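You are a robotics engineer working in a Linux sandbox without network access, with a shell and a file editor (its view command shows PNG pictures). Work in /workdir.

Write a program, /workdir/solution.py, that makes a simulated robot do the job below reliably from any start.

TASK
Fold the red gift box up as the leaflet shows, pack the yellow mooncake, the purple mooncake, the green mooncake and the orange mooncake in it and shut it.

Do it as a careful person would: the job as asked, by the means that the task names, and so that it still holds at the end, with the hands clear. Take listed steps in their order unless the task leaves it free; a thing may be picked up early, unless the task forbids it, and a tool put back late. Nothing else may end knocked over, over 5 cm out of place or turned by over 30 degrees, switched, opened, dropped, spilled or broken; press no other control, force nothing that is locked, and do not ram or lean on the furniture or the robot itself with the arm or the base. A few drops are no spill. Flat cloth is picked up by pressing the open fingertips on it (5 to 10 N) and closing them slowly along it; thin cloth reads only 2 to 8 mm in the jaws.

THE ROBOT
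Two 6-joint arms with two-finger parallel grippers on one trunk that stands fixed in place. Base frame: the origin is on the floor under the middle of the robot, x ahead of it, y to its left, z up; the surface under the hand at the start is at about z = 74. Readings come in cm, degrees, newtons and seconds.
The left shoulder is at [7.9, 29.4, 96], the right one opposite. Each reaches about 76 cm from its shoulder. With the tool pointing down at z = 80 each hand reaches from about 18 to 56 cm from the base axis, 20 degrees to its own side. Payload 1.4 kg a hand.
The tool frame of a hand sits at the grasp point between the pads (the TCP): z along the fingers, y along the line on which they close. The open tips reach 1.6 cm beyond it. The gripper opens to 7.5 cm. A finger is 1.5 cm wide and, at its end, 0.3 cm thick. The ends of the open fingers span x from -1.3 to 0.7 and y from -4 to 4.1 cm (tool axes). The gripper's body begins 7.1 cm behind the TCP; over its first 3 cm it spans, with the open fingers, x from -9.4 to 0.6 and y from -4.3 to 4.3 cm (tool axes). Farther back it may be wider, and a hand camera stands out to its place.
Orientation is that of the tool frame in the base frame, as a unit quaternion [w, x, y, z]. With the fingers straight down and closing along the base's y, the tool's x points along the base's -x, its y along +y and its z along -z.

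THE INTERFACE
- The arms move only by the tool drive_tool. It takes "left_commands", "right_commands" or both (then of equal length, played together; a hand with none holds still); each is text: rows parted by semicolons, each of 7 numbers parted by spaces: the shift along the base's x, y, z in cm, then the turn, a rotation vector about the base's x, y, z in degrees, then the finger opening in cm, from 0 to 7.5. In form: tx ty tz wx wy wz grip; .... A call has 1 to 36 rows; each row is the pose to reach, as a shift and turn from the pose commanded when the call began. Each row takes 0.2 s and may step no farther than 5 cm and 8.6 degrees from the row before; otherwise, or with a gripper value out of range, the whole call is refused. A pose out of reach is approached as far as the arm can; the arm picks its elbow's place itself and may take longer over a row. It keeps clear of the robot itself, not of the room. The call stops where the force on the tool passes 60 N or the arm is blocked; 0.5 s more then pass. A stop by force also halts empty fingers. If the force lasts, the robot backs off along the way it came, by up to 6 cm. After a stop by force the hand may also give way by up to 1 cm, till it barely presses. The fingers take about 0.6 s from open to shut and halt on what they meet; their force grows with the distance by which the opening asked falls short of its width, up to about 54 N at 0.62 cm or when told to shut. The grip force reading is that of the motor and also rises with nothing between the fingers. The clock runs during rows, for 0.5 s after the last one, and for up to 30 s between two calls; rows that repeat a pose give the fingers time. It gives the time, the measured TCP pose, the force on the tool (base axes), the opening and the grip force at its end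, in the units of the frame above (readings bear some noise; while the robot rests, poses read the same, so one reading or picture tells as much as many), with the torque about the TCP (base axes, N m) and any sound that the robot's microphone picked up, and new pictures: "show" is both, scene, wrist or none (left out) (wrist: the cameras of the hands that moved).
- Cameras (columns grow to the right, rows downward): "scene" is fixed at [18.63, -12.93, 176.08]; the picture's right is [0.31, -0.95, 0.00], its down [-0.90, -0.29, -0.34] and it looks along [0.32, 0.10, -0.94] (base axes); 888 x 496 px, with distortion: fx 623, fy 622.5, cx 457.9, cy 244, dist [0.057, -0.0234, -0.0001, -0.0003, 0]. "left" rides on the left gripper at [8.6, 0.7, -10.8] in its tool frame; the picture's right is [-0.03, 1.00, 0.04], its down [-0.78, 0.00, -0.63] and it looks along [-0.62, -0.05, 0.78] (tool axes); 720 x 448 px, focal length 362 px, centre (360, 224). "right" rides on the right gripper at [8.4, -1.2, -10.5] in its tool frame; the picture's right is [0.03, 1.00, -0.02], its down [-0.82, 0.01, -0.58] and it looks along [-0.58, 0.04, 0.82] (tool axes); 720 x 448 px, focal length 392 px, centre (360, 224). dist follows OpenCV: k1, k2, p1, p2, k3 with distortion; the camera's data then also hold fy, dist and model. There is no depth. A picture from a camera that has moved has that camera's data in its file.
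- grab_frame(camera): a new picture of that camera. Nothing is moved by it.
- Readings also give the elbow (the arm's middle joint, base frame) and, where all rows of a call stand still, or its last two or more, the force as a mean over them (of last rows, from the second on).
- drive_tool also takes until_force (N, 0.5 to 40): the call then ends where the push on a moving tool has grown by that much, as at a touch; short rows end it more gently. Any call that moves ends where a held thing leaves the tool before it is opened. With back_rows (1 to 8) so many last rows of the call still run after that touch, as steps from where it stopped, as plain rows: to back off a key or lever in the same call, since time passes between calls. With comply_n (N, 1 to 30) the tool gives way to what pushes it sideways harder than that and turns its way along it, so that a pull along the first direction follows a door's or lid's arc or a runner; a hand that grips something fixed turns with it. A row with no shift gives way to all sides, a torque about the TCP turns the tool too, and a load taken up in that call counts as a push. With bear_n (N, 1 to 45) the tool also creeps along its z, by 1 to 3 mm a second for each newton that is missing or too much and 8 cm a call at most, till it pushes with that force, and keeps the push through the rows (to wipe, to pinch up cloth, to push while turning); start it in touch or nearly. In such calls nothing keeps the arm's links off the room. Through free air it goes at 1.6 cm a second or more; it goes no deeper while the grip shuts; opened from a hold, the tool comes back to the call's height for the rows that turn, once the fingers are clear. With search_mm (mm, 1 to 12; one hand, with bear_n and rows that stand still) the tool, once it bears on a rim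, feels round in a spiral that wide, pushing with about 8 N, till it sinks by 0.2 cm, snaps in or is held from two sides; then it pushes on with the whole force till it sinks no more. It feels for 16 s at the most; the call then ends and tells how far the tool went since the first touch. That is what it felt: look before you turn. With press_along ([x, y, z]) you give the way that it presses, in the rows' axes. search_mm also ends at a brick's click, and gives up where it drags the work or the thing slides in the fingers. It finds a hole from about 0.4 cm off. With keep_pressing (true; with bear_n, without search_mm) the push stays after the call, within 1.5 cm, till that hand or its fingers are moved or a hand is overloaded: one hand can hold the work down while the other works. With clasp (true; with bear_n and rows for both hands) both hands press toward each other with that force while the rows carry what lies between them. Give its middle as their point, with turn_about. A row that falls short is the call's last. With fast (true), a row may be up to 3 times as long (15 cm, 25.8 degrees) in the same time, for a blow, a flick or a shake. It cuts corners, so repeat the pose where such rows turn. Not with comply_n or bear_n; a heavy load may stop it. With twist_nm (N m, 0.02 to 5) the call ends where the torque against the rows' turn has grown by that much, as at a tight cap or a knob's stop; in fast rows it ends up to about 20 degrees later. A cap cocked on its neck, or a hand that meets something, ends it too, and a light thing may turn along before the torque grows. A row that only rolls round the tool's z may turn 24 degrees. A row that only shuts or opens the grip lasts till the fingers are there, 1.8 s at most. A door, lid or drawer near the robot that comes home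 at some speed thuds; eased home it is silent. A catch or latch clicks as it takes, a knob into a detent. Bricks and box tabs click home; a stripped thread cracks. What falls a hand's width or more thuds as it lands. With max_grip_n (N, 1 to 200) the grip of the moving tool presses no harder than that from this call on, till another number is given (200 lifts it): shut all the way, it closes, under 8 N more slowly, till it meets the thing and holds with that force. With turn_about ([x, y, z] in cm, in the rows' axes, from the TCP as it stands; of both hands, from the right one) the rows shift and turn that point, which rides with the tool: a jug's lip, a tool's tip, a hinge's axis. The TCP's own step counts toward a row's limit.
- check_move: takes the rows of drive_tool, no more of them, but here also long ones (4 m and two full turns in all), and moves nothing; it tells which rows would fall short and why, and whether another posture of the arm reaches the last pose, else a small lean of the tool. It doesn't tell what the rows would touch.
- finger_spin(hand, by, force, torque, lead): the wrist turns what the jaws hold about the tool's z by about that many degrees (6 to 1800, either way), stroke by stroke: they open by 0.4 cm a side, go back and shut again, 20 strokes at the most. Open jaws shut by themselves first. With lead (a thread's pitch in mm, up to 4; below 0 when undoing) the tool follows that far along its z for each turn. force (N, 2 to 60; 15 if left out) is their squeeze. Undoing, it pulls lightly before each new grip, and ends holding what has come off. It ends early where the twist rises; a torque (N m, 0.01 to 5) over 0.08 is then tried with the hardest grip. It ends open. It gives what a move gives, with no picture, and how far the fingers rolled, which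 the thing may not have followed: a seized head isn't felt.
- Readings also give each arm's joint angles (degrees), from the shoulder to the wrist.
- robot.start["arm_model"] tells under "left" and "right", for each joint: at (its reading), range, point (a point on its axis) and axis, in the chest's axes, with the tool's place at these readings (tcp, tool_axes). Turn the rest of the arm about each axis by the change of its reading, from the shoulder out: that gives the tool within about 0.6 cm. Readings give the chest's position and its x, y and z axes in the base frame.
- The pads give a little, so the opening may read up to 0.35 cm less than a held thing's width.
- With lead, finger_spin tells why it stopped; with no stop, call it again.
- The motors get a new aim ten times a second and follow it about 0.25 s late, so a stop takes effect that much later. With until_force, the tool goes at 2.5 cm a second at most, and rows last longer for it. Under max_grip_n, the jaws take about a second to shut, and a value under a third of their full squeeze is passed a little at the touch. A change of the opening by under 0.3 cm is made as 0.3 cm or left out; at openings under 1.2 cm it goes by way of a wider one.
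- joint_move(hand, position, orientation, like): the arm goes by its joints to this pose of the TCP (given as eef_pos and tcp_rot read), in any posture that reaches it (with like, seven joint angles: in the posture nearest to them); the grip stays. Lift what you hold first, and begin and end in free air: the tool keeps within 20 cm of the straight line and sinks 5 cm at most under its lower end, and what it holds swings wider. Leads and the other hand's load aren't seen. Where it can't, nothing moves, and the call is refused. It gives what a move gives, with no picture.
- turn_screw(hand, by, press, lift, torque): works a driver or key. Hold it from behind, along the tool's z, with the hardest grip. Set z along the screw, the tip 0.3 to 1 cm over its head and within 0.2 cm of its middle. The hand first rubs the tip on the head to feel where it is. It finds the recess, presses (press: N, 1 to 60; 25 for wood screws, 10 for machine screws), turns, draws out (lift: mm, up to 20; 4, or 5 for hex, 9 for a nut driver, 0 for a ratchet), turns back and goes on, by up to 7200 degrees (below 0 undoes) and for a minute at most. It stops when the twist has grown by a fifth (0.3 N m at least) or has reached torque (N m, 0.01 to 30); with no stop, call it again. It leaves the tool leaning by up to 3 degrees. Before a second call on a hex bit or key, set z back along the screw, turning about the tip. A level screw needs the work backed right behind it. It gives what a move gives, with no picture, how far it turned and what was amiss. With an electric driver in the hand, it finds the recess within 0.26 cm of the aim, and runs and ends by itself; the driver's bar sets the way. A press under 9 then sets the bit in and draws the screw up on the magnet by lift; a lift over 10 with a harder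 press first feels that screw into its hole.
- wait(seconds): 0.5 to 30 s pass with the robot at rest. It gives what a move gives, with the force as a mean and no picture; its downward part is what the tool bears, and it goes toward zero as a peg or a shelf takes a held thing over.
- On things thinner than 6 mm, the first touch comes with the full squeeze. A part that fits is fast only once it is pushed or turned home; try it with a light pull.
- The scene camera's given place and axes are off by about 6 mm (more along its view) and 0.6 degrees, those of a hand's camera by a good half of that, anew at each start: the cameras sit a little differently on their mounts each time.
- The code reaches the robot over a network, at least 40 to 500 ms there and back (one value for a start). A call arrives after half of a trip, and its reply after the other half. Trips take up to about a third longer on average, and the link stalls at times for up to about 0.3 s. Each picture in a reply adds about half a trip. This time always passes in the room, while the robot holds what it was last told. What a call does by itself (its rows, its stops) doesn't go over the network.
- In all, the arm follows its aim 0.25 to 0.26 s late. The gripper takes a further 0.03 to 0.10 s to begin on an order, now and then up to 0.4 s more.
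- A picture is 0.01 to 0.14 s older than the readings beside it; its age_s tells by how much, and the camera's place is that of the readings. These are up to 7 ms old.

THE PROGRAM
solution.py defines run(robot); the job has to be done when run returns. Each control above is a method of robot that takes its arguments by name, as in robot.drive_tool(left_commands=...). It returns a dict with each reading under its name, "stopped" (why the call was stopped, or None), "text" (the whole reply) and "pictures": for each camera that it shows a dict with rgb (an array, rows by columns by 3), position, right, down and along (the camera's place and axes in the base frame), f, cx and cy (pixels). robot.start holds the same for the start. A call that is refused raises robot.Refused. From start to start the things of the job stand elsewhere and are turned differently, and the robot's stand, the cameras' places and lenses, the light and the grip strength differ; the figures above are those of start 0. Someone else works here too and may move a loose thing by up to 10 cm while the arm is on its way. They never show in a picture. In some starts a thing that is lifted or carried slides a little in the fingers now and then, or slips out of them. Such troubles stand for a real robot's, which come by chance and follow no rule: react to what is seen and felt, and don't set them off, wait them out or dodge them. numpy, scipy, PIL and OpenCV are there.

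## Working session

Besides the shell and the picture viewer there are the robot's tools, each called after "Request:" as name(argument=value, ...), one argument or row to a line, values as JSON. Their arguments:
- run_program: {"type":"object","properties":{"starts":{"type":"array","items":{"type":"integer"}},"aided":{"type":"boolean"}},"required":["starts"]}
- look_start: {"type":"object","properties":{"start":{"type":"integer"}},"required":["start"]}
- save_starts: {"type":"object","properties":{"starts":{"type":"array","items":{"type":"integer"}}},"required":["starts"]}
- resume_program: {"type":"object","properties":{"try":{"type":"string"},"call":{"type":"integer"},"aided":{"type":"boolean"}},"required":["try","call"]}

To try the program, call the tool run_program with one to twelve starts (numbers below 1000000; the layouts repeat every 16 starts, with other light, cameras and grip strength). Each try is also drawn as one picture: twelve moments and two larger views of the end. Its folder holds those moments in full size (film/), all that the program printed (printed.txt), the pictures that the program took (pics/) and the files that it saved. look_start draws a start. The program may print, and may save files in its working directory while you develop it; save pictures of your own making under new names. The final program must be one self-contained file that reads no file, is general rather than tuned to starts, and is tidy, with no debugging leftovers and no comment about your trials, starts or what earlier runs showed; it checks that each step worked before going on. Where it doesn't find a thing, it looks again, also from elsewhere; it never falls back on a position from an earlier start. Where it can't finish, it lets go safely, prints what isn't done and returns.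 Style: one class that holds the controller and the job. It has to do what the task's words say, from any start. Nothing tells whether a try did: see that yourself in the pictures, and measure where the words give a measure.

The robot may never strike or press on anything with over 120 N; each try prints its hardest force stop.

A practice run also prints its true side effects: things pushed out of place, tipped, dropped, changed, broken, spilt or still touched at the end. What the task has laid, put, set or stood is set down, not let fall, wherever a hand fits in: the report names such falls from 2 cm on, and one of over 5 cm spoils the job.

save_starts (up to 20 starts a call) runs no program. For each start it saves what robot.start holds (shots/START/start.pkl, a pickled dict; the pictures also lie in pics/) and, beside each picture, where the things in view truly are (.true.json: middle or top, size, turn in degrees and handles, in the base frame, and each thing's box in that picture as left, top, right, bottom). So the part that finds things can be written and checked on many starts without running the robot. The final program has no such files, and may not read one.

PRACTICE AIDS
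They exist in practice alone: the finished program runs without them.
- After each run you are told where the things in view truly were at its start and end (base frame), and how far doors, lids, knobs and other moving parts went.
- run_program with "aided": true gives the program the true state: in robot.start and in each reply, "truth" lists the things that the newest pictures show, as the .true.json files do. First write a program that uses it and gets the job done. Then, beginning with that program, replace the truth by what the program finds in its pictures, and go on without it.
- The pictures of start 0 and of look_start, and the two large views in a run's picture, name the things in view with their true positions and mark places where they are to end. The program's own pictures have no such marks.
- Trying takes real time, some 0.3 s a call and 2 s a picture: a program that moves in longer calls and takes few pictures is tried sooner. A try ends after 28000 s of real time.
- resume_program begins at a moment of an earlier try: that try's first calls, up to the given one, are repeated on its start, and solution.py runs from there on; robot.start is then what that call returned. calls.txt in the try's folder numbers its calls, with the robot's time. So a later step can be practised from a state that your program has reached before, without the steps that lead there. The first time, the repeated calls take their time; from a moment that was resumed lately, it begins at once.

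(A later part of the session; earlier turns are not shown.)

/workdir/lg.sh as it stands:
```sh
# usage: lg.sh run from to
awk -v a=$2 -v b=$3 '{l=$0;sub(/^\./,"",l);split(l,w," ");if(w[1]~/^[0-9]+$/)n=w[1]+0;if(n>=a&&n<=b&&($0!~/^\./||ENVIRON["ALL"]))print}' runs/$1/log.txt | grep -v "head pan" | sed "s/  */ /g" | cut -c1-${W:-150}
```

```bash
cd /workdir && sed -n 276,322p src/d_job.py; cat src/e_cake.py
```

```text
        under = self.on_wing(0, 37, 0, 4.5)
        self.travel(hand, under._replace(at=under.at + 7.5 * Y + 3 * Z))
        self.hold_floor(helper)
        self.move(hand, Way(under.at + 7 * Y + .4 * Z), Way(under.at + 4.5 * Y + .4 * Z),
                  self.on_wing(0, 37, 3.5, 4.5), self.on_wing(0, 40, 1.8, 3), self.on_wing(0, 42, 1.8, CARD), speed=.7)
        self.pinch(hand, 25)
        for part in np.linspace(0, 1, 13)[1:].reshape(3, 4):
            self.move(hand, *(self.on_wing(78 * t, 42, 1.8, 0, 95 * t) for t in part), speed=1)
        self.dwell()
        self.move(hand, Way(grip=3, push=0 * Z), self.on_wing(50, 35, 2.5, 3)._replace(push=0 * Z), Way(self.on_wing(50, 30, 8, 3).at))
        self.expect({wing: 25, 'back wall': 40})
        self.inspect(hand, 'back wall', wing)
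        self.let_go(helper)

    def push_back_wall(self, hand, angle=112):
        """Reaches in behind the half-raised back wall and folds it beyond upright."""
        helper, start = OTHER[hand], self.angle('back wall')

        def behind(angle, gap=0):
            way = self.against(hand, 'back wall', (11.6, 7), angle, tool(0, 0, 60), gap=gap)
            return self.spread(way, 3 * (angle < 85 and not gap))

        entry = np.array([14, 8, 2.1]) if start < 45 else behind(start, 1.5).at
        self.hold_floor(helper, angle)
        self.travel(hand, Way(entry + (0, 10, 3), behind(0).axes, 3))
        self.move(hand, Way(entry + 8 * Y), Way(entry))
        self.move(hand, *map(behind, np.linspace(max(50, start), angle, 12)), speed=.7)
        self.dwell(8)
        self.move(hand, *(behind(a, .3) for a in np.linspace(angle, set_after(angle) - 10, 8)))
        self.move(hand, Way(self.tip(hand)[0] + (1, 11, 2)))
        self.expect({'back wall': set_after(angle)})
        self.inspect(hand, 'back wall')

    def astride_front(self, hand, angle, grip=0, hold=(2, 4.3, 32)):
        """The waypoint with the jaws astride the front wall; `hold` gives their height on it, their Y and their lean outward."""
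        height, y, lean = hold
        spin, shift = self.posed(hand, 'front wall', {'front wall': angle})
        return Way(spin @ (-FLOOR_X - height, y, CARD / 2) + shift, tool(-90, lean, angle - 90), grip)

    def lift_front_wall(self, hand):
        """Takes the flat front wall in the jaws, while the other hand tips the box back by a side flap."""
        helper, spin = OTHER[hand], turn(Y * 15)
        self.hold_side_flap(helper)
        self.expect()
        self.inspect(hand, 'front wall')
        before = self.spread(Way(np.array([-14, 4.3, 1]), tool(-90, 32, -30)), 7.5)
        self.travel(hand, before._replace(at=before.at + 3 * Z))

    # ------------------------------------------------------------------------ the mooncakes

    def on_table(self, points):
        """Points in the frame of the leaflet, which stands square at the back of the table."""
        return (points - self.leaflet[:3]) @ turn(Z * self.leaflet[3])

    @staticmethod
    def nearer_hand(place):
        return 'left' if place[1] > 0 else 'right'

    def may_be(self, name, square):
        """Whether a square has the hue of this cake and is not known to be another one."""
        lowest, highest = CAKE_HUES[name]
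        return lowest < square.hue < highest and self.apart(square.place, self.cakes_but(name)) > 4

    @staticmethod
    def apart(place, others):
        return min((np.linalg.norm(place[:2] - other[:2]) for other in others), default=np.inf)

    def sight(self, name, view, least):
        """The places on the table that look like this cake in a view."""
        for square in self.squares(view, np.array([40, 0, self.state[2]]), 75, .35, [self.cake_size - .1], range(0, 90, 15)):
            back, side, _ = self.on_table(square.place[:3])
            if (self.table_front - 10 < back < 25 * (abs(side) > LEAFLET_HALF + 5) and abs(side) < TABLE_HALF
                    and square.score > least and self.may_be(name, square)):
                yield square.place

    def measure(self, view, place, name, leniency):
        """Fits a square block to the edges near a place; gives nothing unless it is this cake."""
        pose, chance = self.camera_pose(self.state, view), np.random.default_rng(0)
        image = np.log(view.picture['rgb'].astype(np.float32) + 15)
        unit = np.array([(x, y, z) for z in (1, 0) for x, y in ((.5, -.5), (.5, .5), (-.5, .5), (-.5, -.5))])
        starts, ends = np.r_[0:8, 0:4], np.array([1, 2, 3, 0, 5, 6, 7, 4, 4, 5, 6, 7])

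        def corners(blocks):
            x, y, heading, size, height = blocks.T[..., None]
            u, v = size * unit[:, 0], size * unit[:, 1]
            return np.stack([x + u * cos(heading) - v * sin(heading), y + u * sin(heading) + v * cos(heading),
                             place[2] + height * unit[:, 2]], -1)

        def rate(blocks, reach):
            points = corners(blocks)
            facing = ((points[:, :4] - points[:, [3, 0, 1, 2]]) * (pose[0] - points[:, :4])).sum(2) > 0
            pixels = project(view.picture, pose, points)
            along = pixels[:, ends] - pixels[:, starts]
            length = np.linalg.norm(along, axis=2) + 1e-6
            normal = (along[..., ::-1] * (reach, -reach) / length[..., None])[:, :, None]
            line = pixels[:, starts, None] + along[:, :, None] * np.linspace(.08, .92, 8)[:, None]
            smooth = cv2.GaussianBlur(image, (0, 0), reach / 2)
            one, other, free = (sample(plane, spots.reshape(len(blocks), -1, 2)).reshape(len(blocks), 12, 8, -1)
                                for plane, spots in ((smooth, line + normal), (smooth, line - normal), (view.free, line)))
            step = ((one - other) * (free > 0)).mean(2)
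            step = np.linalg.norm(2 * step - 1.3 * step.mean(2, keepdims=True), axis=2)
            weight = np.c_[facing | True, facing, (facing != np.roll(facing, 1, 1)) / 2]
            return (weight * step / (step + .25)).sum(1) / weight.sum(1)

        blocks = np.c_[place[:2] + chance.uniform(-2.5, 2.5, (9000, 2)), chance.uniform(0, 90, 9000),
                       np.tile((self.cake_size, CAKE_HEIGHT), (9000, 1))]
        for reach in (5, 4, 3, 2.5, 2, 1.6, 1.4, 1.2):
            scores = rate(blocks, reach)
            best = blocks[np.argsort(-scores)[:int(3 * reach ** 2)]]
            blocks = best[chance.integers(len(best), size=1500)] + chance.normal(size=(1500, 5)) * (1, 1, 15, .8, .4) * reach / 30
            blocks[:, 3:] = np.clip(blocks[:, 3:], (4.9, 2.1), (6.2, 2.8))
        x, y, heading, size, _ = best[0]
        place = np.array([x, y, place[2], place[3] + wrap(heading - place[3], 90)])
        hue, saturation = self.top_tint(view, place)
        square = Square(scores.max(), place, size, hue)
        if square.score > .52 - leniency and saturation > .1 and self.may_be(name, square):
            return square

    def top_tint(self, view, place, front=-2):
        """The colour that shows where the top of a cake would be."""
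        spots = np.array([(x, y, CAKE_HEIGHT) for x in np.linspace(front, 2, 9) for y in np.linspace(-2, 2, 9)])
        pixels = project(view.picture, self.camera_pose(self.state, view), spots[None] @ turn(Z * place[3]).T + place[:3])
        return self.tint(view.camera, sample(view.picture['rgb'], pixels))

    def look_at(self, place, aheads=(20, 35, 5, 50, -10, -20), yaws=(0, -40, 40, -80, 80)):
        """A view of a place on the table from above, past the robot's trunk."""
        hand = self.nearer_hand(place)
        frame = np.r_[place[:3], bearing(*(place[:3] - shoulder(hand))[:2])]
        ways = [self.gazing(tool(yaw, ahead), 0 * Z, distance) for distance in (28, 36) for ahead in aheads for yaw in yaws]
        rays = np.array([self.frame(hand, frame)[1] @ (way.at + way.axes @ EYE) for way in ways])
        gaps = place[0] + rays[:, 0] / rays[:, 2] * (TRUNK[1, 2] - place[2]) - TRUNK[1, 0]
        ways = [way for way, gap in zip(ways, gaps) if gap >= min(3, np.median(gaps))]
        self.travel(hand, self.roomiest(hand, ways, place=frame), frame)
        self.idle.add(hand)
        return self.view(hand)

    def hints(self, name, last, least):
        """Where a cake may be: where it lay last, else where a camera shows it, else where a search finds it."""
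        search = [self.leaflet[:3] + turn(Z * self.leaflet[3]) @ (back, k * side, 0)
                  for back, side in ((-33, 34), (-14, 28), (-20, 42), (-33, 10)) for k in (1, -1)]
        yield from last
        yield from self.sight(name, self.view('scene'), least)
        for spot in last + search:
            yield from islice(self.sight(name, self.look_at(spot), least), 2)
            yield from self.sight(name, self.view('scene'), least)

    def locate(self, name):
        """Finds a cake and measures it from close by; a second search goes after fainter signs."""
        last = [self.cakes.pop(name)] if name in self.cakes else []
        for least, leniency in ((.42, 0), (.28, .05)):
            ruled_out = []
            for hint in self.hints(name, last, least):
                if self.apart(hint, ruled_out) < 2.5:
                    continue
                ruled_out.append(hint)
                cake = (self.measure(self.look_at(hint), hint, name, leniency)
                        or self.measure(self.look_at(hint, yaws=(60, -60, 20)), hint, name, leniency))
                if cake:
                    self.sizes_seen.append(cake.size)
                    self.cakes[name], self.cake_size = cake.place, np.percentile(self.sizes_seen, 25)
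                    return cake.place
        raise Unfinished(f'the {name} mooncake is not to be found')

    def grasp(self, hand, name, place, aheads):
        """The best waypoint with the jaws astride a cake, in the cake's frame, and the room that it leaves."""
        things = self.things(name)
        ways = [Way(turn(Z * yaw) @ (min(.3, (25 - ahead) / 30), 0, .7), tool(yaw, ahead), 7.5)
                for ahead in aheads for yaw in (0, 90, -90, 180)]
        return max(((way, round(self.room(hand, way, things, 3.5, place), 1)) for way in ways), key=lambda pair: pair[1])

    def strain(self, hand, name, place, aheads):
        """How hard it is for a hand to take a cake at a place."""
        return 20 * max(0, .3 - self.grasp(hand, name, place, aheads)[1]) + 3 * (hand != self.nearer_hand(place))

    def close_in(self, hand, way, name, leniency):
        """Brings the jaws over a cake and finds it from there; its size in the picture tells how far off it is."""
        place = self.cakes[name]
        for _ in range(3):
            self.travel(hand, way._replace(at=way.at + 3 * (Z - way.axes[:, 2])), place)
            self.settle(hand)
            self.idle.add(hand)
            view = self.view(hand)
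            cake = self.measure(view, place, name, leniency)
            if not cake or abs(cake.place[3] - place[3]) > 10:
                return None
            eye = self.camera_pose(self.state, view)[0]
            aimed, place = place, np.r_[eye + (cake.place[:3] - eye) * self.cake_size / cake.size, cake.place[3]]
            if np.linalg.norm(place[:2] - aimed[:2]) < 1.5:
                return place

    def pick(self, hand, name, aheads):
        """Takes a cake gently and lifts it; tells the hand's pose in the frame of the cake."""
        for leniency in (0, .08, .12, .16, .2):     # in the hand's shadow a cake may hardly stand out from the table
            way, room = self.grasp(hand, name, self.locate(name), aheads)
            if room < -2:
                break
            place = self.close_in(hand, way, name, leniency)
            if place is None:
                continue
            self.move(hand, way._replace(at=way.at + 2.6 * Z), place=place, speed=1)
            self.settle(hand)
            self.move(hand, way, place=place, speed=.7)
            self.squeeze(hand, CAKE_GRIP)
            self.squeeze(hand, CAKE_GRIP)
            held = Way(*self.tip(hand, place=place))
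            self.move(hand, Way(way.at + 4 * Z), place=place, speed=.7)
            if self.holds_cake(hand):
                quarter = turn(-Z * 90 * round(bearing(*held.axes[:2, 1]) / 90 - 1))
                del self.cakes[name]
                self.idle.discard(hand)
                self.carried[hand] = name, held, place
                return Way(quarter @ held.at, quarter @ held.axes)
            self.move(hand, Way(grip=7.5))
        raise Unfinished(f'the {name} mooncake cannot be picked up')

    def holds_cake(self, hand):
        return abs(self.width(hand) - self.cake_size) < .7

    def put(self, hand, held, place, height, short=0):
        """Sets the cake down, `short` of its place, and slides it home; tells whether it was held to the end."""
        name = self.carried[hand][0]
        self.travel(hand, held._replace(at=held.at + (-short, 0, height)), place)
        self.settle(hand)
        kept = self.holds_cake(hand)
        if kept:
            self.move(hand, Way(held.at + (-short, 0, .5)), place=place, speed=.7)
            self.settle(hand)
            home = held.at + .4 * X * (short > 0)
            self.move(hand, Way(home + .3 * Z), Way(), Way(home - .1 * Z), Way(), place=place, speed=.3)
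            self.move(hand, Way(grip=self.width(hand) + .9), Way(), Way(), place=place)
            self.move(hand, Way(held.at + (-short, 0, height + 1)), place=place, speed=1)
        del self.carried[hand]
        self.move(hand, Way(grip=7.5))
        self.cakes[name] = place
        self.idle.add(hand)
        return kept

    def bother(self, name, place, boxes):
        """How much a cake at this place is in the way, and how hard it is to take up for packing."""
        return 4 * self.intrusion(place, boxes) + max(self.strain(self.nearer_hand(place), name, place, [ahead]) for ahead in SLOPES)

    @staticmethod
    def intrusion(place, boxes):
        """How far a place lies within the room that the hands need around the box at any of its places."""
        x, y, _ = np.array([(place[:3] - box[:3]) @ turn(Z * box[3]) for box in boxes]).T
        return np.min([np.interp(x, (16, 24), (36, 29)) - np.abs(y), x + 21, 36 - x], 0).max(initial=0)

    def free_spots(self, hand, name, boxes):
        """Places on a hand's side of the table at which a cake may wait, each after its cost."""
        spots = []
        for back, side in np.mgrid[self.table_front + 6:5:2, -54:55:2].reshape(2, -1).T:
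            at = self.leaflet[:3] + turn(Z * self.leaflet[3]) @ (back, side, 0)
            out = (at - shoulder(hand))[:2]
            gap = self.apart(at, self.cakes_but(name))
            cost = (8 * max(0, 11 - gap) + (np.linalg.norm(out) - 42) ** 2 / 50 + max(0, abs(side) - 48)
                    + 10 * max(0, self.table_front + 4 + abs(side) / 10 - back))
            if hand == self.nearer_hand(at):
                spots.append((cost, np.r_[at, bearing(*out)]))
        spots.sort(key=lambda spot: spot[0] + 4 * self.intrusion(spot[1], boxes))
        return [(cost + self.bother(name, spot, boxes), spot) for cost, spot in spots[:30]]

    def set_aside(self, name, boxes):
        """Moves a cake to where it is out of the way and easy to take up again, as long as that gains anything."""
        for _ in range(3):
            start = self.cakes[name] if name in self.cakes else self.locate(name)
            bother = self.bother(name, start, boxes)
            spots = {hand: self.free_spots(hand, name, boxes) if bother > 6 else [] for hand in SIDE}
            choices = [(cost + self.strain(hand, name, start, ANY_SLOPE), hand)
                       for hand in SIDE for cost, _ in sorted(spots[hand], key=lambda spot: spot[0])[:1] if cost + 4 < bother]
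            if not choices:
                break
            hand = min(choices)[1]
            held, things = self.pick(hand, name, ANY_SLOPE), self.things()
            _, spot = min(spots[hand], key=lambda spot: spot[0] - 20 * min(.5, self.room(hand, held, things, 3.5, spot[1])))
            self.put(hand, held, spot, 4)
            self.locate(name)
        self.cleared.add(name)

    def lies_at(self, name, place):
        """Looks whether the top of this cake, not red card, shows at a place in the box."""
        lowest, highest = CAKE_HUES[name]
        return lowest < self.top_tint(self.look_at(place, (5, 20)), place, 0)[0] < highest

    def pack(self, name, end, side):
        """Lays a cake into a quarter of the box, as far back as it goes, so that the tuck finds room in front."""
        def strain(hand):
            return self.strain(hand, name, self.cakes[name], [SLOPES[end > 0]])

        if name not in self.cakes or min(map(strain, SIDE)) > 25:
            self.set_aside(name, [self.state[:4]])
        hand = min(SIDE, key=strain)
        held = self.pick(hand, name, [SLOPES[end > 0]])
        size = self.cake_size
        self.expect()
        self.inspect(OTHER[hand], 'front wall')
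        x = FLOOR_X - CARD / 2 - size * (1 - end / 2)
        place = np.r_[self.state[:3] + turn(Z * self.state[3]) @ (x, side * (size / 2 + .9), CARD), self.state[3]]
        if self.put(hand, held, place, WALL + 1.5, 1.2 if end > 0 else FLOOR_X - CARD / 2 - size) and self.lies_at(name, place):
            self.packed.add(name)
```

```bash
cd /workdir && sh lg.sh 132_start55 555 900 | grep -v "MEAS.*NONE" | cut -c1-170 | head -90; ls runs/132_start55 | head -20; ls runs/132_start55/film
```

```text
 555 let_go r 0.9,9.8,9.2 e 0.3,0.0,0.4 w2.6 rwt=92
 556 travel l -6.7,17.0,22.8 e 0.4,-0.0,0.3 w7.5 fw=89
 558 OBS ls 0.85 -0.0,-0.7,-0.2,-0.6 fw=88 bw=87 lfe=90 lbe=90 llw=24 low=88 lwt=87 liw=93 rfe=90 rbe=90 row=89 rwt=87(92) riw=93(87) 0.4s
== s.pack_cakes() from call 558 t 955.0
-- pack the green mooncake 558 
 560 MEAS gre d0.8 0.75 err 0.8,1.3 y-0 sz0.3 h101
 562 settle l -0.4,57.0,6.0 e -0.3,0.1,0.2 w7.5 
 563 settle l -0.1,57.1,5.9 e 0.0,0.3,0.1 w7.5 
 564 settle l -0.0,57.1,5.9 e 0.1,0.2,0.1 w7.5 
 565 settle l -0.1,57.1,5.9 e 0.1,0.2,0.1 w7.5 
 566 MEAS gre d1.5 0.69 err -1.5,1.3 y-0 sz0.4 h93
 568 settle l -1.7,56.1,6.6 e -0.0,0.1,0.2 w7.5 
 569 settle l -1.9,56.1,6.6 e -0.2,-0.0,0.2 w7.5 
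 570 settle l -1.9,56.1,6.6 e -0.1,-0.0,0.2 w7.5 
 571 settle l -1.7,56.3,6.3 e 0.1,0.2,-0.0 w7.5 
 572 MEAS gre d0.9 0.71 err -0.8,0.7 y0 sz0.1 h98
 573 pick l -2.8,57.6,3.7 e -0.0,0.0,-0.3 w7.5 g0.1 
 574 settle l -2.9,57.4,3.8 e -0.2,-0.2,-0.2 w7.5 
 575 settle l -2.8,57.5,3.7 e -0.1,-0.1,-0.3 w7.5 
 576 settle l -3.0,57.4,3.7 e -0.2,-0.2,-0.3 w7.5 
 577 settle l -3.0,57.5,3.9 e -0.2,-0.1,-0.1 w7.5 
 578 pick l -3.0,57.6,1.1 e -0.2,-0.0,-0.3 w7.5 g0.1 arm:-0.6 
 579 squeeze l -2.9,57.7,1.0 e -0.2,0.1,-0.4 w5.8 arm:-0.7 
 580 squeeze l -2.9,57.7,1.0 e -0.2,0.1,-0.4 w5.8 arm:-0.7 
 581 pick l -3.1,57.6,5.0 e -0.3,0.0,-0.3 w5.8 g6.2 arm:-0.3 gre(41.7 57.2 80.0 38 t1)
 584 OBS rs 0.87 0.0,-0.1,-0.2,-0.2 fw=88 bw=86 lfe=90 lbe=90 llw=26 low=88 lwt=87 liw=93 rfe=90 rbe=90 row=90 rwt=87(92) riw=93(87) 0.1s
 587 travel l 1.3,4.3,7.7 e -0.4,0.4,-0.6 w5.8 LIM4 gre(45.2 4.5 83.4 -90 t1)
 588 settle l 1.7,3.7,8.2 e -0.1,-0.1,-0.2 w5.8 gre(45.7 4.2 83.7 -90 t1)
 589 settle l 1.8,3.8,8.2 e 0.1,-0.1,-0.2 w5.8 
 590 settle l 1.8,3.9,8.2 e 0.1,0.0,-0.2 w5.8 
 591 settle l 1.9,3.8,8.5 e 0.1,-0.0,0.1 w5.8 gre(45.8 4.1 84.0 -90 t1)
 592 put l 1.8,3.8,1.2 e 0.1,-0.1,0.1 w5.8 table:-0.3 gre(45.8 4.0 76.9 -90 t1)
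 593 settle l 1.7,4.0,1.0 e -0.1,0.1,-0.1 w5.8 table:-0.3 
 594 settle l 1.6,3.9,0.9 e -0.2,0.1,-0.2 w5.8 table:-0.3 gre(45.5 4.3 76.6 -90 t1)
 595 settle l 1.7,3.9,1.0 e -0.0,0.0,-0.1 w5.8 table:-0.3 
 596 put l 3.4,3.7,0.7 e 0.1,-0.1,0.2 w5.8 table:-0.9 gre(47.3 3.9 76.4 -91 t1)
 597 put l 3.9,3.5,1.0 e 0.5,-0.4,0.5 w6.7 table:-0.9 box(43.8 0.8 75.0 -2 t0)
 598 put l 2.1,3.5,9.9 e 0.3,-0.4,0.5 w6.7 table:0.0 
 599 put l 1.9,3.6,9.9 e 0.2,-0.3,0.6 w7.5 gre[3.3 3.3 1.3]
-- pack the purple mooncake 601 
 603 MEAS pur d1.2 0.75 err 0.8,-1.0 y0 sz0.2 h303
 605 settle r 9.2,33.9,5.8 e 0.2,-0.1,0.0 w7.5 
 606 settle r 9.3,34.0,6.0 e 0.4,-0.1,0.2 w7.5 
 607 settle r 9.2,34.1,5.9 e 0.3,-0.0,0.1 w7.5 
 608 settle r 9.0,34.2,5.8 e 0.1,0.1,0.0 w7.5 
 609 MEAS pur d1.3 0.70 err 0.6,-1.1 y-0 sz0.3 h313
 610 pick r 10.1,34.3,3.5 e 0.1,-0.0,-0.0 w7.5 g0.0 
 611 settle r 10.4,34.3,3.8 e 0.4,-0.1,0.2 w7.5 
 612 settle r 10.4,34.3,3.8 e 0.3,-0.0,0.2 w7.5 
 613 settle r 10.2,34.3,3.6 e 0.2,-0.0,0.0 w7.5 
 614 settle r 9.9,34.4,3.5 e -0.1,0.0,-0.1 w7.5 
 615 pick r 9.7,34.5,0.7 e -0.3,0.1,-0.3 w7.5 g0.1 arm:0.3 
 616 squeeze r 9.8,34.5,0.7 e -0.2,0.2,-0.2 w5.8 arm:-1.4 pur(54.7 -33.4 76.0 -3 t0)
 617 squeeze r 9.8,34.5,0.7 e -0.2,0.2,-0.2 w5.8 arm:-1.4 
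 618 pick r 9.8,34.5,4.9 e -0.2,0.2,-0.1 w5.8 g3.2 arm:-1.0 pur(54.5 -33.4 79.9 -3 t0)
 621 OBS ls 0.88 0.0,-0.5,-0.3,-0.0 fw=88 bw=87 lfe=90 lbe=90 llw=23 low=89 lwt=87 liw=93 rfe=90 rbe=90 row=90 rwt=87(92) riw=93(87) 0.1s
 623 travel r 1.1,4.3,8.0 e -0.3,0.3,-0.6 w5.8 pur(45.4 -3.7 83.3 -1 t1)
 624 settle r 1.7,3.7,8.8 e 0.3,-0.3,0.2 w5.8 pur(46.1 -3.0 84.2 -1 t1)
 625 settle r 1.6,3.9,8.8 e 0.2,-0.1,0.2 w5.8 
 626 settle r 1.5,3.9,8.7 e 0.1,-0.1,0.2 w5.8 pur(45.8 -3.2 84.0 -1 t0)
 627 settle r 1.5,3.9,8.7 e 0.1,-0.1,0.2 w5.8 
 628 put r 1.6,3.8,1.3 e 0.2,-0.2,0.1 w5.8 table:-0.1 pur(46.0 -3.0 76.8 -1 t1)
 629 settle r 1.4,3.8,1.3 e 0.0,-0.2,-0.0 w5.8 table:-0.1 
 630 settle r 1.3,4.0,1.2 e -0.1,-0.0,-0.0 w5.8 table:-0.1 box(43.6 0.5 75.0 -1 t0) pur(45.6 -3.2 76.5 -1 t0)
 631 settle r 1.3,4.0,1.2 e -0.1,0.0,-0.0 w5.8 table:-0.1 
 632 put r 2.9,3.9,0.8 e -0.1,-0.1,0.2 w5.8 table:-0.7 box(43.9 0.5 75.0 0 t0) pur(47.2 -3.0 76.3 0 t0)
 633 put r 3.2,3.8,0.8 e 0.2,-0.2,0.1 w6.7 table:-0.7 
 634 put r 1.6,4.1,9.7 e 0.2,0.1,0.1 w6.7 table:0.2 
 635 put r 1.5,4.2,9.6 e 0.1,0.2,0.0 w7.5 pur[3.4 -3.4 1.3]
-- pack the yellow mooncake 637 
 639 MEAS ora d0.6 0.71 err 0.8,1.2 y-0 sz0.2 h20
 641 settle l -13.4,53.5,6.5 e 0.2,0.2,0.1 w7.5 
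 642 settle l -13.4,53.4,6.5 e 0.2,0.1,0.1 w7.5 
 643 settle l -13.5,53.3,6.4 e 0.1,0.0,0.0 w7.5 
 644 MEAS ora d1.4 0.72 err 0.5,0.9 y0 sz0.3 h19
 645 pick l -13.6,53.3,3.7 e -0.1,-0.1,-0.1 w7.5 g0.0 
 646 settle l -13.6,53.2,3.6 e -0.1,-0.1,-0.2 w7.5 
 647 settle l -13.5,53.2,3.7 e -0.0,-0.2,-0.1 w7.5 
 648 settle l -13.5,53.3,3.8 e -0.0,-0.1,-0.0 w7.5 
 649 pick l -13.4,53.5,1.3 e 0.0,0.1,0.0 w7.5 g0.0 
 650 squeeze l -13.3,53.6,1.2 e 0.1,0.2,0.0 w5.8 arm:-0.8 
 651 squeeze l -13.3,53.6,1.2 e 0.1,0.2,0.0 w5.8 arm:-0.8 
 652 pick l -13.3,53.5,5.3 e 0.2,0.1,0.0 w5.8 g6.0 arm:-0.4 ora(31.8 53.6 79.9 43 t1)
 655 OBS rs 0.85 0.2,0.0,-0.3,0.4 fw=88 bw=87 lfe=90 lbe=90 llw=26 low=88 lwt=87 liw=93 rfe=90 rbe=90 row=90 rwt=87(92) riw=93(87) 0.2s
 657 travel l -3.4,3.9,8.3 e -0.9,0.0,-0.5 w5.8 ora(39.6 4.2 83.4 1 t1)
 658 settle l -2.6,3.5,8.6 e -0.1,-0.3,-0.2 w5.8 ora(40.3 3.9 83.6 1 t1)
 659 settle l -2.7,3.7,8.7 e -0.1,-0.2,-0.2 w5.8 
 660 settle l -2.7,3.8,8.7 e -0.1,-0.1,-0.2 w5.8 
 661 settle l -2.6,4.0,8.6 e -0.0,0.1,-0.2 w5.8 ora(40.3 4.2 83.6 0 t1)
 662 put l -2.4,3.9,1.6 e 0.2,0.0,0.0 w5.8 arm:-0.4 table:0.4 ora[-3.2 3.9 1.7]
at000.pkl
at003.pkl
at005.pkl
at007.pkl
at009.pkl
at014.pkl
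at016.pkl
at018.pkl
at020.pkl
at024.pkl
at043.pkl
at074.pkl
at107.pkl
at137.pkl
at164.pkl
at167.pkl
at194.pkl
at207.pkl
at208.pkl
at221.pkl
00_0s.png
01_76s.png
02_216s.png
03_458s.png
04_582s.png
05_760s.png
06_987s.png
07_1140s.png
08_1253s.png
09_1290s.png
10_1363s.png
11_1463s.png
```

```bash
cd /workdir; sh lg.sh 132_start55 662 900 | grep -v "MEAS.*NONE" | grep -v settle | cut -c1-190 | awk 'NR<=22 || NR>60' | head -110; ls runs/132_start55 | grep -v pkl | head
```

```text
 662 put l -2.4,3.9,1.6 e 0.2,0.0,0.0 w5.8 arm:-0.4 table:0.4 ora[-3.2 3.9 1.7]
 665 put l -1.7,4.0,1.2 e 0.1,0.1,0.3 w5.8 arm:-1.2 table:-0.2 ora[-2.5 4.0 1.4]
 666 put l -1.5,3.7,1.1 e 0.3,-0.2,0.2 w6.7 arm:-1.1 table:-0.2 
 667 put l -2.3,3.8,10.1 e 0.3,-0.0,0.3 w6.7 arm:-1.0 
 668 put l -2.4,3.9,10.2 e 0.2,0.0,0.3 w7.5 
-- pack the orange mooncake 670 
 672 MEAS yel d1.1 0.57 err 0.6,1.4 y0 sz0.4 h36
 676 MEAS yel d1.5 0.61 err 0.5,1.2 y0 sz0.4 h35
 677 pick l -11.4,65.1,3.8 e -0.1,-0.0,-0.2 w7.5 g0.1 
 681 pick l -11.4,65.1,1.3 e -0.1,0.0,-0.1 w7.5 g0.0 
 682 squeeze l -11.3,65.2,1.3 e 0.1,0.1,-0.0 w5.8 arm:-0.7 
 683 squeeze l -11.3,65.2,1.3 e 0.1,0.1,-0.0 w5.8 arm:-0.7 
 684 pick l -11.3,64.9,5.2 e 0.0,-0.2,-0.1 w5.8 g5.6 arm:-0.2 yel(31.8 64.3 79.8 53 t1)
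 685 travel r -11.9,7.4,17.8 e 0.0,-0.2,-0.1 w7.5 ora(41.3 4.5 76.3 -1 t0)
 687 OBS rs 0.88 0.4,-0.1,-0.3,-1.1 fw=88 bw=87 lfe=90 lbe=90 llw=27 low=88 lwt=87 liw=93 rfe=90 rbe=90 row=90 rwt=87(92) riw=93(87) 0.1s
 690 travel l -3.1,-3.5,8.3 e -0.4,0.3,-0.5 w5.8 LIM34 yel(39.9 -3.0 83.1 -1 t4)
 695 put l -2.5,-3.9,1.7 e 0.2,-0.1,0.2 w5.8 arm:-0.7 table:0.3 yel[-3.2 -3.9 1.6]
 700 put l -2.5,-3.9,1.4 e -0.6,-0.1,0.5 w5.8 arm:-1.5 table:-0.3 
 701 put l -2.5,-3.9,1.6 e -0.6,-0.1,0.7 w6.7 arm:-1.4 table:-0.3 bw=89
 702 put l -3.2,-3.8,9.7 e -0.5,-0.0,-0.1 w6.7 arm:-1.3 
 703 put l -3.4,-3.7,9.6 e -0.7,0.1,-0.1 w7.5 ora[-2.5 4.1 1.3]
== s.fold_lid_flaps() from call 706 t 1181.4
 771 hold_wall l -2.1,9.8,3.4 e -0.6,0.3,-0.5 w0.9 
 774 OBS rs 0.86 0.1,-0.1,-0.2,-0.4 fw=88 bw=89 tf=64 lfe=90 lbe=90 llw=94 low=88 lwt=87 liw=93 rfe=90 rbe=90 row=90 rwt=87 riw=93(87) 0.1s
 776 take_flap r 6.4,11.4,10.9 e -0.2,-0.1,-0.1 w4.0 
 781 squeeze r 6.3,11.5,11.0 e -0.3,-0.1,0.1 w0.2 
 782 twist r 3.9,8.2,11.1 e 0.1,0.2,0.2 w0.2 lid=0 rlw=104
 784 twist r 4.1,10.5,11.3 e -0.1,0.3,0.3 w0.2 rlw=59
 785 leave_fla r -0.5,13.3,13.4 e 0.2,0.0,0.6 w3.0 
 788 OBS rs 0.83 -0.1,-0.4,-0.2,-0.1 fw=88 bw=90 tf=64? lfe=90 lbe=90 llw=98 low=88 lwt=87 liw=93 rfe=90 rbe=90 rlw=58 row=89 rwt=87 riw=93(87) 0.3s
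 790 fold_wing r 5.4,11.7,11.6 e -0.4,-0.1,0.3 w5.2 
 791 follow r 4.5,9.2,11.3 e -0.9,-0.6,0.0 w5.2 F2.6 rlw=89
 792 follow r 5.1,8.7,11.3 e -0.3,-0.1,0.0 w5.2 F1.3 rlw=96
 793 follow r 4.9,7.5,11.2 e -0.4,0.1,-0.1 w4.7 F1.1 rlw=113
 794 follow r 5.0,6.5,11.3 e -0.3,0.2,0.1 w3.0 F1.3 rlw=132
 795 fold_wing r 6.0,5.9,11.2 e 0.1,0.2,-0.0 w1.3 lid=-2 rlw=162
 797 fold_wing r 5.6,14.7,11.3 e 0.4,-0.0,0.1 w5.0 rlw=97
 800 OBS rs 0.84 0.3,-0.4,-0.2,-0.8 fw=88 bw=89 tf=66 lfe=90 lbe=90 llw=96 low=88 lwt=87 liw=93 rfe=90 rbe=90 rlw=100?(97) row=89 rwt=87 riw=93(88) 0.
 803 OBS rs 0.82 0.2,-0.5,-0.2,-0.8 fw=88 bw=89 tf=63 lfe=90 lbe=90 llw=97 low=88 lwt=87 liw=93 rfe=90 rbe=90 rlw=97 row=89 rwt=87 riw=93(88) 0.2s
 804 let_go l -4.2,9.5,11.0 e 0.1,-0.3,0.4 w2.6 
== s.close_box() from call 804 t 1366.4
-- tuck the lid in 804 
 807 OBS ls 0.83 -0.2,-0.6,-0.2,-1.1 fw=88 bw=89 tf=64 lfe=90 lbe=90 llw=98? low=88 lwt=87 liw=93 rfe=90 rbe=90 rlw=96 row=89 rwt=87(92) riw=93 0.2s
 809 hold_rim r -3.6,9.1,7.7 e -0.3,-0.1,-0.1 w4.0 
 814 hold_rim r -3.3,9.4,6.4 e -0.0,0.2,-0.5 w4.0 
 817 OBS ls 0.83 0.1,-0.5,-0.2,-0.8 fw=88 bw=89 tf=65 lfe=90 lbe=90 llw=100?(96) low=88 lwt=87 liw=93 rfe=90 rbe=90 rlw=96 row=89 rwt=87(93) riw=93(88
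 818 travel l 6.2,0.3,21.6 e -0.2,-0.1,-0.1 w5.1 LIM3 
 819 shut_lid l 6.2,-1.1,20.9 e 0.1,-0.2,0.5 w5.1 LIM3 
 820 steer r -3.5,9.4,6.5 e 0.1,0.1,-0.4 w4.0 
 821 steer l 6.1,-1.3,20.3 e -0.0,-0.3,0.1 w5.1 LIM3 lid=1
 822 steer r -3.5,9.4,6.4 e 0.2,0.1,-0.5 w4.0 
 823 steer l 4.0,-1.0,19.7 e -0.3,0.0,-0.1 w5.1 LIM34 lid=5 tf=72
 824 steer r -3.5,9.3,6.5 e 0.2,0.0,-0.4 w4.0 tf=69
 825 steer l 2.5,-1.0,18.9 e -0.0,0.0,-0.2 w5.1 lid=9 tf=78
 826 steer r -3.5,9.3,6.4 e 0.2,0.0,-0.5 w4.0 
 827 steer l 1.3,-1.1,18.1 e 0.3,-0.1,0.0 w5.1 lid=15
 828 steer r -3.5,9.3,6.4 e 0.2,0.0,-0.5 w4.0 
 829 steer l -0.2,-1.0,16.9 e 0.4,-0.0,-0.0 w5.1 lid=22 tf=80
 830 steer r -3.5,9.3,6.4 e 0.2,0.0,-0.5 w4.0 
 831 steer l -1.6,-1.1,15.8 e 0.3,-0.1,0.2 w5.1 lid=29
 832 steer r -3.4,9.4,6.4 e 0.3,0.1,-0.5 w4.0 
 833 steer l -3.2,-1.0,14.5 e -0.2,-0.0,0.3 w5.1 lid=40 tf=67
 834 steer r -3.4,9.3,6.4 e 0.2,-0.0,-0.5 w4.0 
 835 steer l -4.4,-0.9,12.7 e -0.5,0.1,-0.2 w5.1 lid=51 tf=65
 836 steer r -3.6,9.3,6.4 e 0.1,0.0,-0.5 w4.0 
 837 steer l -4.3,-0.9,12.3 e -0.5,0.1,-0.5 w4.8 lid=53 tf=68
 838 steer r -3.7,9.3,6.3 e -0.1,-0.0,-0.6 w4.0 
 839 steer l -4.2,-0.9,12.3 e -0.4,0.1,-0.2 w4.8 tf=74
 840 steer r -3.8,9.4,6.2 e -0.1,0.1,-0.7 w4.0 tf=78
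 841 steer l -3.9,-0.8,12.1 e -0.2,0.2,-0.2 w4.5 tf=83
 842 steer r -3.8,9.3,6.3 e -0.1,-0.0,-0.6 w4.0 rwt=95 tf=87
 843 steer l -3.4,-0.8,12.2 e 0.2,0.2,0.1 w4.2 tf=94
 844 steer r -3.8,9.3,6.3 e -0.1,-0.0,-0.6 w4.0 
 845 steer l -3.4,-0.8,12.1 e 0.2,0.2,0.2 w4.2 tf=98
 846 steer r -3.8,9.3,6.3 e -0.1,-0.0,-0.6 w4.0 tf=101
 847 steer l -2.8,-0.8,12.2 e 0.6,0.2,0.5 w3.9 lid=51 tf=108
 848 steer r -3.8,9.3,6.3 e -0.1,-0.0,-0.6 w4.0 
 849 steer l -2.9,-0.8,12.1 e 0.4,0.2,0.5 w3.6 tf=113
 850 steer r -3.8,9.3,6.2 e -0.2,-0.0,-0.7 w4.0 
 851 steer l -3.0,-0.9,11.8 e 0.4,0.1,0.6 w3.6 lid=53
 852 steer r -3.8,9.3,6.3 e -0.1,-0.0,-0.6 w4.0 
 853 steer l -3.6,-1.0,11.1 e 0.1,0.0,0.4 w3.6 lid=58 tf=109
 854 steer r -3.9,9.2,6.2 e -0.2,-0.1,-0.7 w4.0 
 855 steer l -4.1,-1.0,10.5 e -0.1,0.0,0.3 w3.6 lid=60 rlw=99 tf=106
 856 steer r -3.9,9.3,6.2 e -0.2,-0.0,-0.7 w4.0 
 857 steer l -4.5,-1.0,9.1 e -0.3,0.0,-0.6 w3.9 lid=67 rlw=103 tf=102
 858 steer r -3.9,9.3,6.2 e -0.2,-0.0,-0.7 w4.0 tf=106
 859 steer l -4.4,-1.0,8.8 e 0.0,-0.0,-0.3 w3.0 lid=69 rlw=106 tf=114
 860 steer r -3.8,9.3,6.3 e -0.2,-0.0,-0.6 w4.0 lid=66 rlw=103 tf=108
 861 steer l -4.5,-1.1,8.4 e 0.1,-0.1,-0.2 w3.8 lid=69 rlw=107
 862 steer r -3.6,9.3,6.3 e 0.0,0.0,-0.6 w4.0 
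 863 shut_lid l -4.8,-1.2,8.1 e -0.0,-0.2,-0.3 w3.9 lid=72 rlw=112 tf=102
 864 let_go r -3.0,12.0,13.1 e 0.7,0.1,0.3 w4.0 rlw=97
 865 shut_lid l -5.9,-1.0,7.7 e 0.2,-0.0,0.9 w4.4 lid=81 tf=97
 866 shut_lid l -5.8,-0.9,7.5 e 0.3,0.1,0.9 w4.4 
 868 let_go l -5.7,-0.1,15.4 e 0.1,-0.2,0.2 w4.5 
 871 OBS ls 0.83 0.3,-0.3,-0.2,-0.4 fw=88 bw=90 lid=81 tf=88(96) lfe=90 lbe=90 llw=100?(96) low=88 lwt=87 liw=93 rfe=90 rbe=90 rlw=97? row=89 rwt=87(9
== s.clear_hands() from call 871 t 1453.7
END 875 t1462 box(43.6 0.3 75.0 0 t0) yel[-3.2 -3.9 1.3] pur[3.3 -3.5 1.3] gre[3.3 3.8 1.3] ora[-2.5 4.0 1.3] liw=92 lwt=87 lfe=90 low=90 lbe=90 rfe=9
calls.txt
film
film.png
job_used.py
joints.txt
log.txt
pics
printed.txt
solution.py
```

View /workdir/runs/132_start55/film.png

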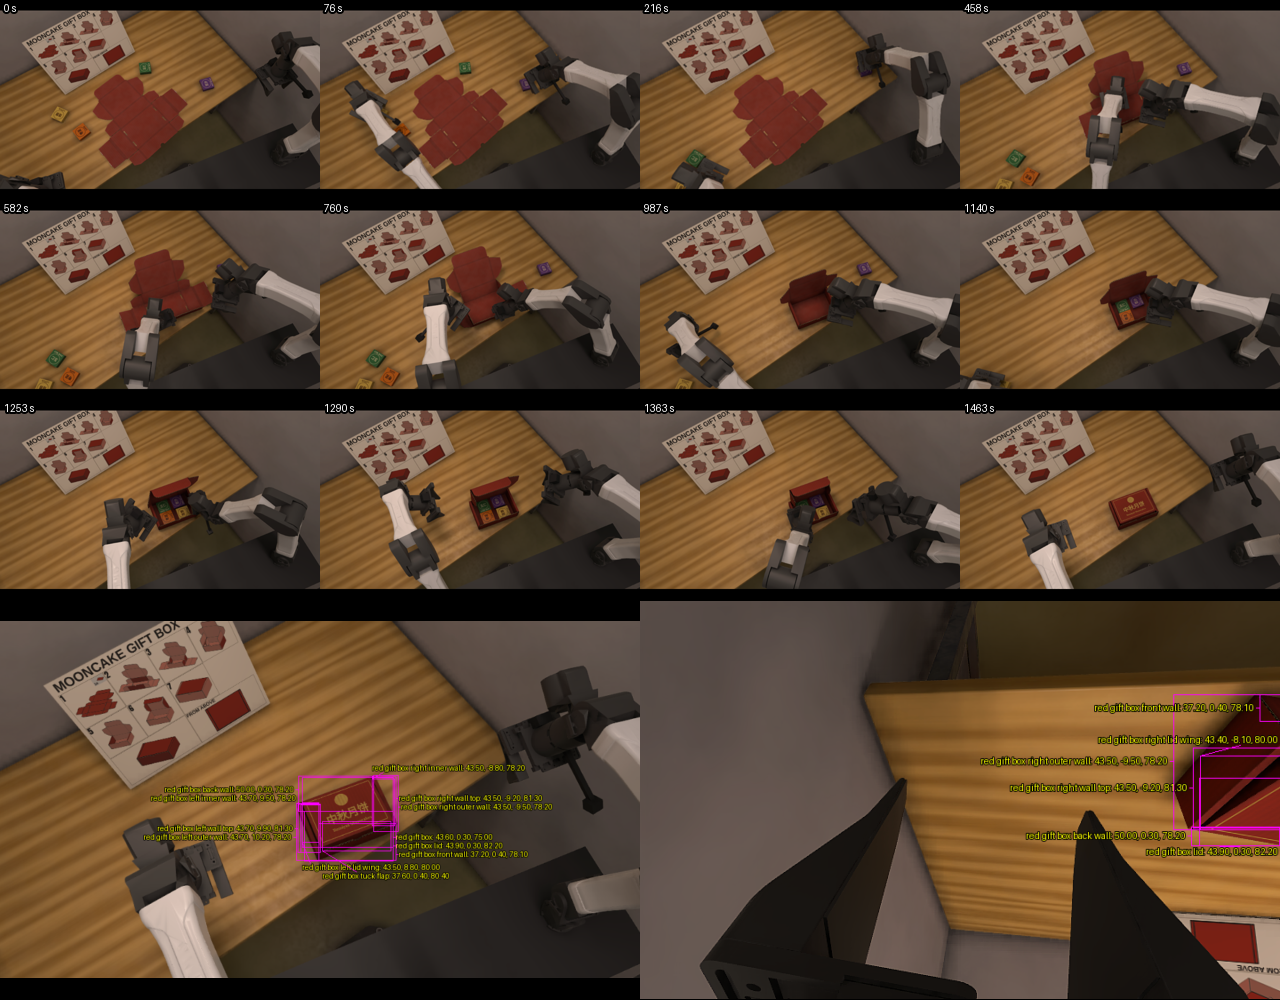

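```bash
cd /workdir && for r in runs/132_*; do grep "^END" $r/log.txt | sed 's/  */ /g' | sed 's/liw.*bw=/bw=/' | cut -c1-220; done; sed -n 1,110p src/a_head.py
```

```text
END 811 t1419 box(44.7 1.7 74.2 0 t0) yel[-1.8 3.5 1.3] pur[-1.7 -3.5 1.3] gre[3.5 3.7 1.3] ora[3.6 -3.4 1.3] low=90 lwt=90 lfe=90 bw=91 llw=99 row=90 riw=86 lid=91 rwt=94 rbe=90 rlw=97 tf=88
END 1208 t2341 box(43.5 -4.8 75.1 10 t0) yel[3.4 -3.4 1.3] pur[-2.4 3.8 1.3] gre[-2.4 -3.5 1.3] ora[3.4 3.5 1.3] rfe=90 row=90 fw=89 rwt=94 riw=86 lwt=90 low=90 bw=91 llw=97 lid=92 rlw=98 tf=88
END 855 t1407 box(45.8 -0.7 73.3 -7 t0) yel[3.6 3.5 1.3] pur[-1.7 -3.4 1.3] gre[3.5 -3.2 1.3] ora[-1.7 3.5 1.3] rfe=90 row=90 rwt=94 riw=86 lfe=90 low=90 fw=89 lwt=87 bw=91 llw=98 lid=91 rlw=98 tf=88
END 865 t1401 box(43.4 -1.1 75.0 -5 t0) yel[-2.6 3.9 1.3] pur[-2.6 -3.7 1.3] gre[3.2 -3.4 1.3] ora[3.3 3.7 1.3] lfe=90 rwt=91 rbe=90 riw=88 row=90 fw=89 low=90 lwt=88 bw=91 rfe=90 llw=98 lid=92 tf=88
END 885 t1473 box(46.0 -0.8 74.6 -2 t0) yel[-1.6 -3.4 1.3] pur[3.6 -2.8 1.3] gre[-1.6 3.2 1.3] ora[3.6 3.5 1.3] fw=89 rfe=90 lwt=83 bw=91 llw=97 lid=91 rbe=90 rlw=97 tf=88
END 846 t1601 box(44.9 -1.0 74.9 2 t0) yel[-1.9 3.4 1.3] pur[-1.8 -3.8 1.3] gre[3.4 3.3 1.3] ora[3.5 -3.0 1.3] bw=91 llw=97 lid=91 rbe=90 rlw=99 tf=88
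END 886 t1554 box(46.2 -0.6 73.5 -2 t0) yel[3.4 -3.2 1.4] pur[-1.9 -3.6 1.4] gre[-1.8 3.2 1.4] ora[3.5 3.4 1.4] lfe=90 bw=91 llw=97 rlw=99 lid=91 tf=88
END 899 t1654 box(45.0 0.7 75.1 6 t0) yel[-2.0 -3.3 1.4] pur[3.4 3.1 1.4] gre[3.5 -3.4 1.4] ora[-1.9 3.4 1.4] rfe=90 row=90 rwt=94 lwt=91 low=90 fw=89 bw=91 llw=99 lid=92 tf=88 rbe=90 rlw=99
END 362 t672 box(52.3 4.1 73.3 3 t0) yel(48.1 -42.2 74.3 -24 t0) pur(44.5 44.8 74.3 21 t0) gre(40.3 -53.5 74.3 -34 t0) ora(59.5 36.4 74.3 -41 t0) bw=54 llw=14
END 376 t646 box(50.5 3.5 73.2 12 t0) yel(52.6 -33.1 74.2 -6 t0) pur(41.4 52.4 74.2 -148 t0) gre(64.3 -30.4 74.2 89 t0) ora(32.4 62.3 74.2 -129 t0) llw=26 bw=46 fw=39
END 875 t1462 box(43.6 0.3 75.0 0 t0) yel[-3.2 -3.9 1.3] pur[3.3 -3.5 1.3] gre[3.3 3.8 1.3] ora[-2.5 4.0 1.3] bw=89 llw=96 lid=82 row=90 rbe=90 rlw=96 tf=96
END 806 t1375 box(44.7 -0.2 73.5 13 t0) yel[-2.1 3.5 1.3] pur[-2.1 -3.3 1.3] gre[3.5 3.4 1.3] ora[3.4 -3.9 1.3] lwt=91 bw=91 fw=89 lid=91 row=90 riw=86 rfe=90 rwt=94 rbe=90 rlw=96 tf=88
"""Folds a roll-end gift box from its flat blank, packs four mooncakes and shuts the lid.

Lengths are in cm and angles in degrees.  The box frame has its origin on the table under the
middle of the box floor, X toward the lid and Y to the left.  Hand poses are those of the point
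between the fingertips.  They are written for the left hand and mirrored for the right one.
"""
import re
from collections import namedtuple
from itertools import islice

import cv2
import numpy as np
from scipy.spatial import cKDTree
from scipy.spatial.distance import cdist
from scipy.spatial.transform import Rotation

X, Y, Z = np.eye(3)
SIDE = {'left': 1, 'right': -1}
OTHER = {'left': 'right', 'right': 'left'}
CAKE_HUES = {'purple': (210, 353), 'green': (62, 200), 'yellow': (7, 62), 'orange': (7, 62)}    # the last two go alike
TABLE, TABLE_HALF = 74, 62
CAKE_HEIGHT = 2.4
CAKE_GRIP = 2       # N; well under what dents a cake, as the jaws pass it at the touch
SLOPES = (22, 42)   # of the fingers, to pass the front wall and the open lid with a cake
ANY_SLOPE = (25, 12, 40, 0, 52, -15)
LEAFLET_HALF, LEAFLET_LENGTH, LEAFLET_LEAN = 21, 29.7, 27

# A waypoint; what is left out stays as it was.  `push` is the force that the fingertips exert.
Way = namedtuple('Way', 'at axes grip push', defaults=(None,) * 4)


def turn(vector):
    """Rotation matrix of a rotation vector."""
    return cv2.Rodrigues(np.radians(np.asarray(vector, float)))[0]


def turn_of(matrix):
    """Rotation vector of a rotation matrix."""
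    return Rotation.from_matrix(matrix).as_rotvec(degrees=True)


def sin(angle):
    return np.sin(np.radians(angle))


def cos(angle):
    return np.cos(np.radians(angle))


def bearing(x, y):
    return np.degrees(np.arctan2(y, x))


def wrap(angle, period=360):
    return (angle + period / 2) % period - period / 2


def tool(yaw=0, ahead=0, inward=0):
    """Tool axes: fingers down, tipped away from the camera, tipped to the right, then yawed."""
    return turn(Z * yaw) @ turn(-X * inward) @ turn(-Y * ahead) @ DOWN


def beads(start, end, radii, count):
    """A row of spheres, each as x, y, z, radius."""
    return np.c_[np.linspace(start, end, count), np.linspace(*radii, count)]


# ---------------------------------------------------------------------------- the arm

DOWN = np.diag([-1., 1, -1])
UPPER_ARM, FOREARM, WRIST_LINK = 26.4, np.array([24.5, 0, 6]), 7.4
WRIST_TO_TIP, TCP_TO_TIP = np.array([4.4, 0, 18.23]), 1.6
LOWEST = np.array([-146, -86, -72, -176, -86, -115.])
HIGHEST = np.array([146, 116, 83, -3, 86, 115.])
STIFFNESS = np.array([80, 80, 80, 10, 10, 10.])        # N m per radian

FINGER = np.vstack([beads([.3, .2, -.25], [-.6, 1.2, -6.6], (.25, 1.2), 8),
                    beads([-.4, .2, -.25], [-5, 1, -5.4], (.25, 1), 8),
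                    beads([-1.2, .5, -2.6], [-2.8, 1.2, -6.6], (.5, 1.2), 3),
                    beads([-4.6, 1.1, -6.9], [-8.3, 1.1, -6.9], (1.1, 1.1), 3)])
FINGER_EDGES = np.array([[x, k * (.35 + .28 * up), -up] for up in np.arange(0, 6.1, .25)
                         for x in (.55, -.65 - up) for k in (1, -1)])
PALM = np.vstack([beads([x, -3.2, -9], [x, 3.2, -9], (1.2, 1.2), 4) for x in (-.6, -3.1, -5.7, -8.2)]
                 + [beads([-4.4, 0, -12.1], [-4.4, 0, -19.6], (3, 3), 4),
                    beads([0, .3, -13.3], [7, .9, -13.3], (.8, .8), 5), [[9, 1, -13.3, 2]]])
HEEL = np.array([.6, 0, -8.7])                         # the palm's edge on the camera's side
EYE = np.array([8.4, .8, -12.3])
WRIST = np.array([[8, 0, -7.4, 3.4], [6, 0, -7.4, 3.4], [3, 0, -3, 3], [0, -1, 0, 3.6], [0, 1, 0, 3.6]])
LOWER_LINK = beads([3, 0, 6], [22, 0, 6], (3.3, 3), 7)
UPPER_LINK = beads([0, 0, 10], [0, 0, UPPER_ARM], (4.2, 4.5), 5)
TRUNK = np.array([[-10, -43.7, 76.5], [17.6, 43.7, 86.8]])      # with the gap that the robot keeps


def shoulder(hand):
    return np.array([6, 30 * SIDE[hand], 96.])


def links(hand, joints):
    """Origin and axes of the upper arm, the forearm, the wrist and the fingertips."""
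    swing = turn(Z * joints[0])
    upper, fore, wrist = (swing @ turn(Y * pitch) for pitch in np.cumsum(joints[1:4]))
    axes = wrist @ turn(X * joints[4]) @ turn(Z * joints[5]) @ DOWN
    root = shoulder(hand) + 2 * swing[:, 0]
    elbow = root + UPPER_ARM * upper[:, 2]
    knuckle = elbow + fore @ FOREARM
    tip = knuckle - WRIST_LINK * wrist[:, 2] + axes @ WRIST_TO_TIP
    return (root, upper), (elbow, fore), (knuckle, wrist), (tip, axes)


def jacobian(hand, joints):
```

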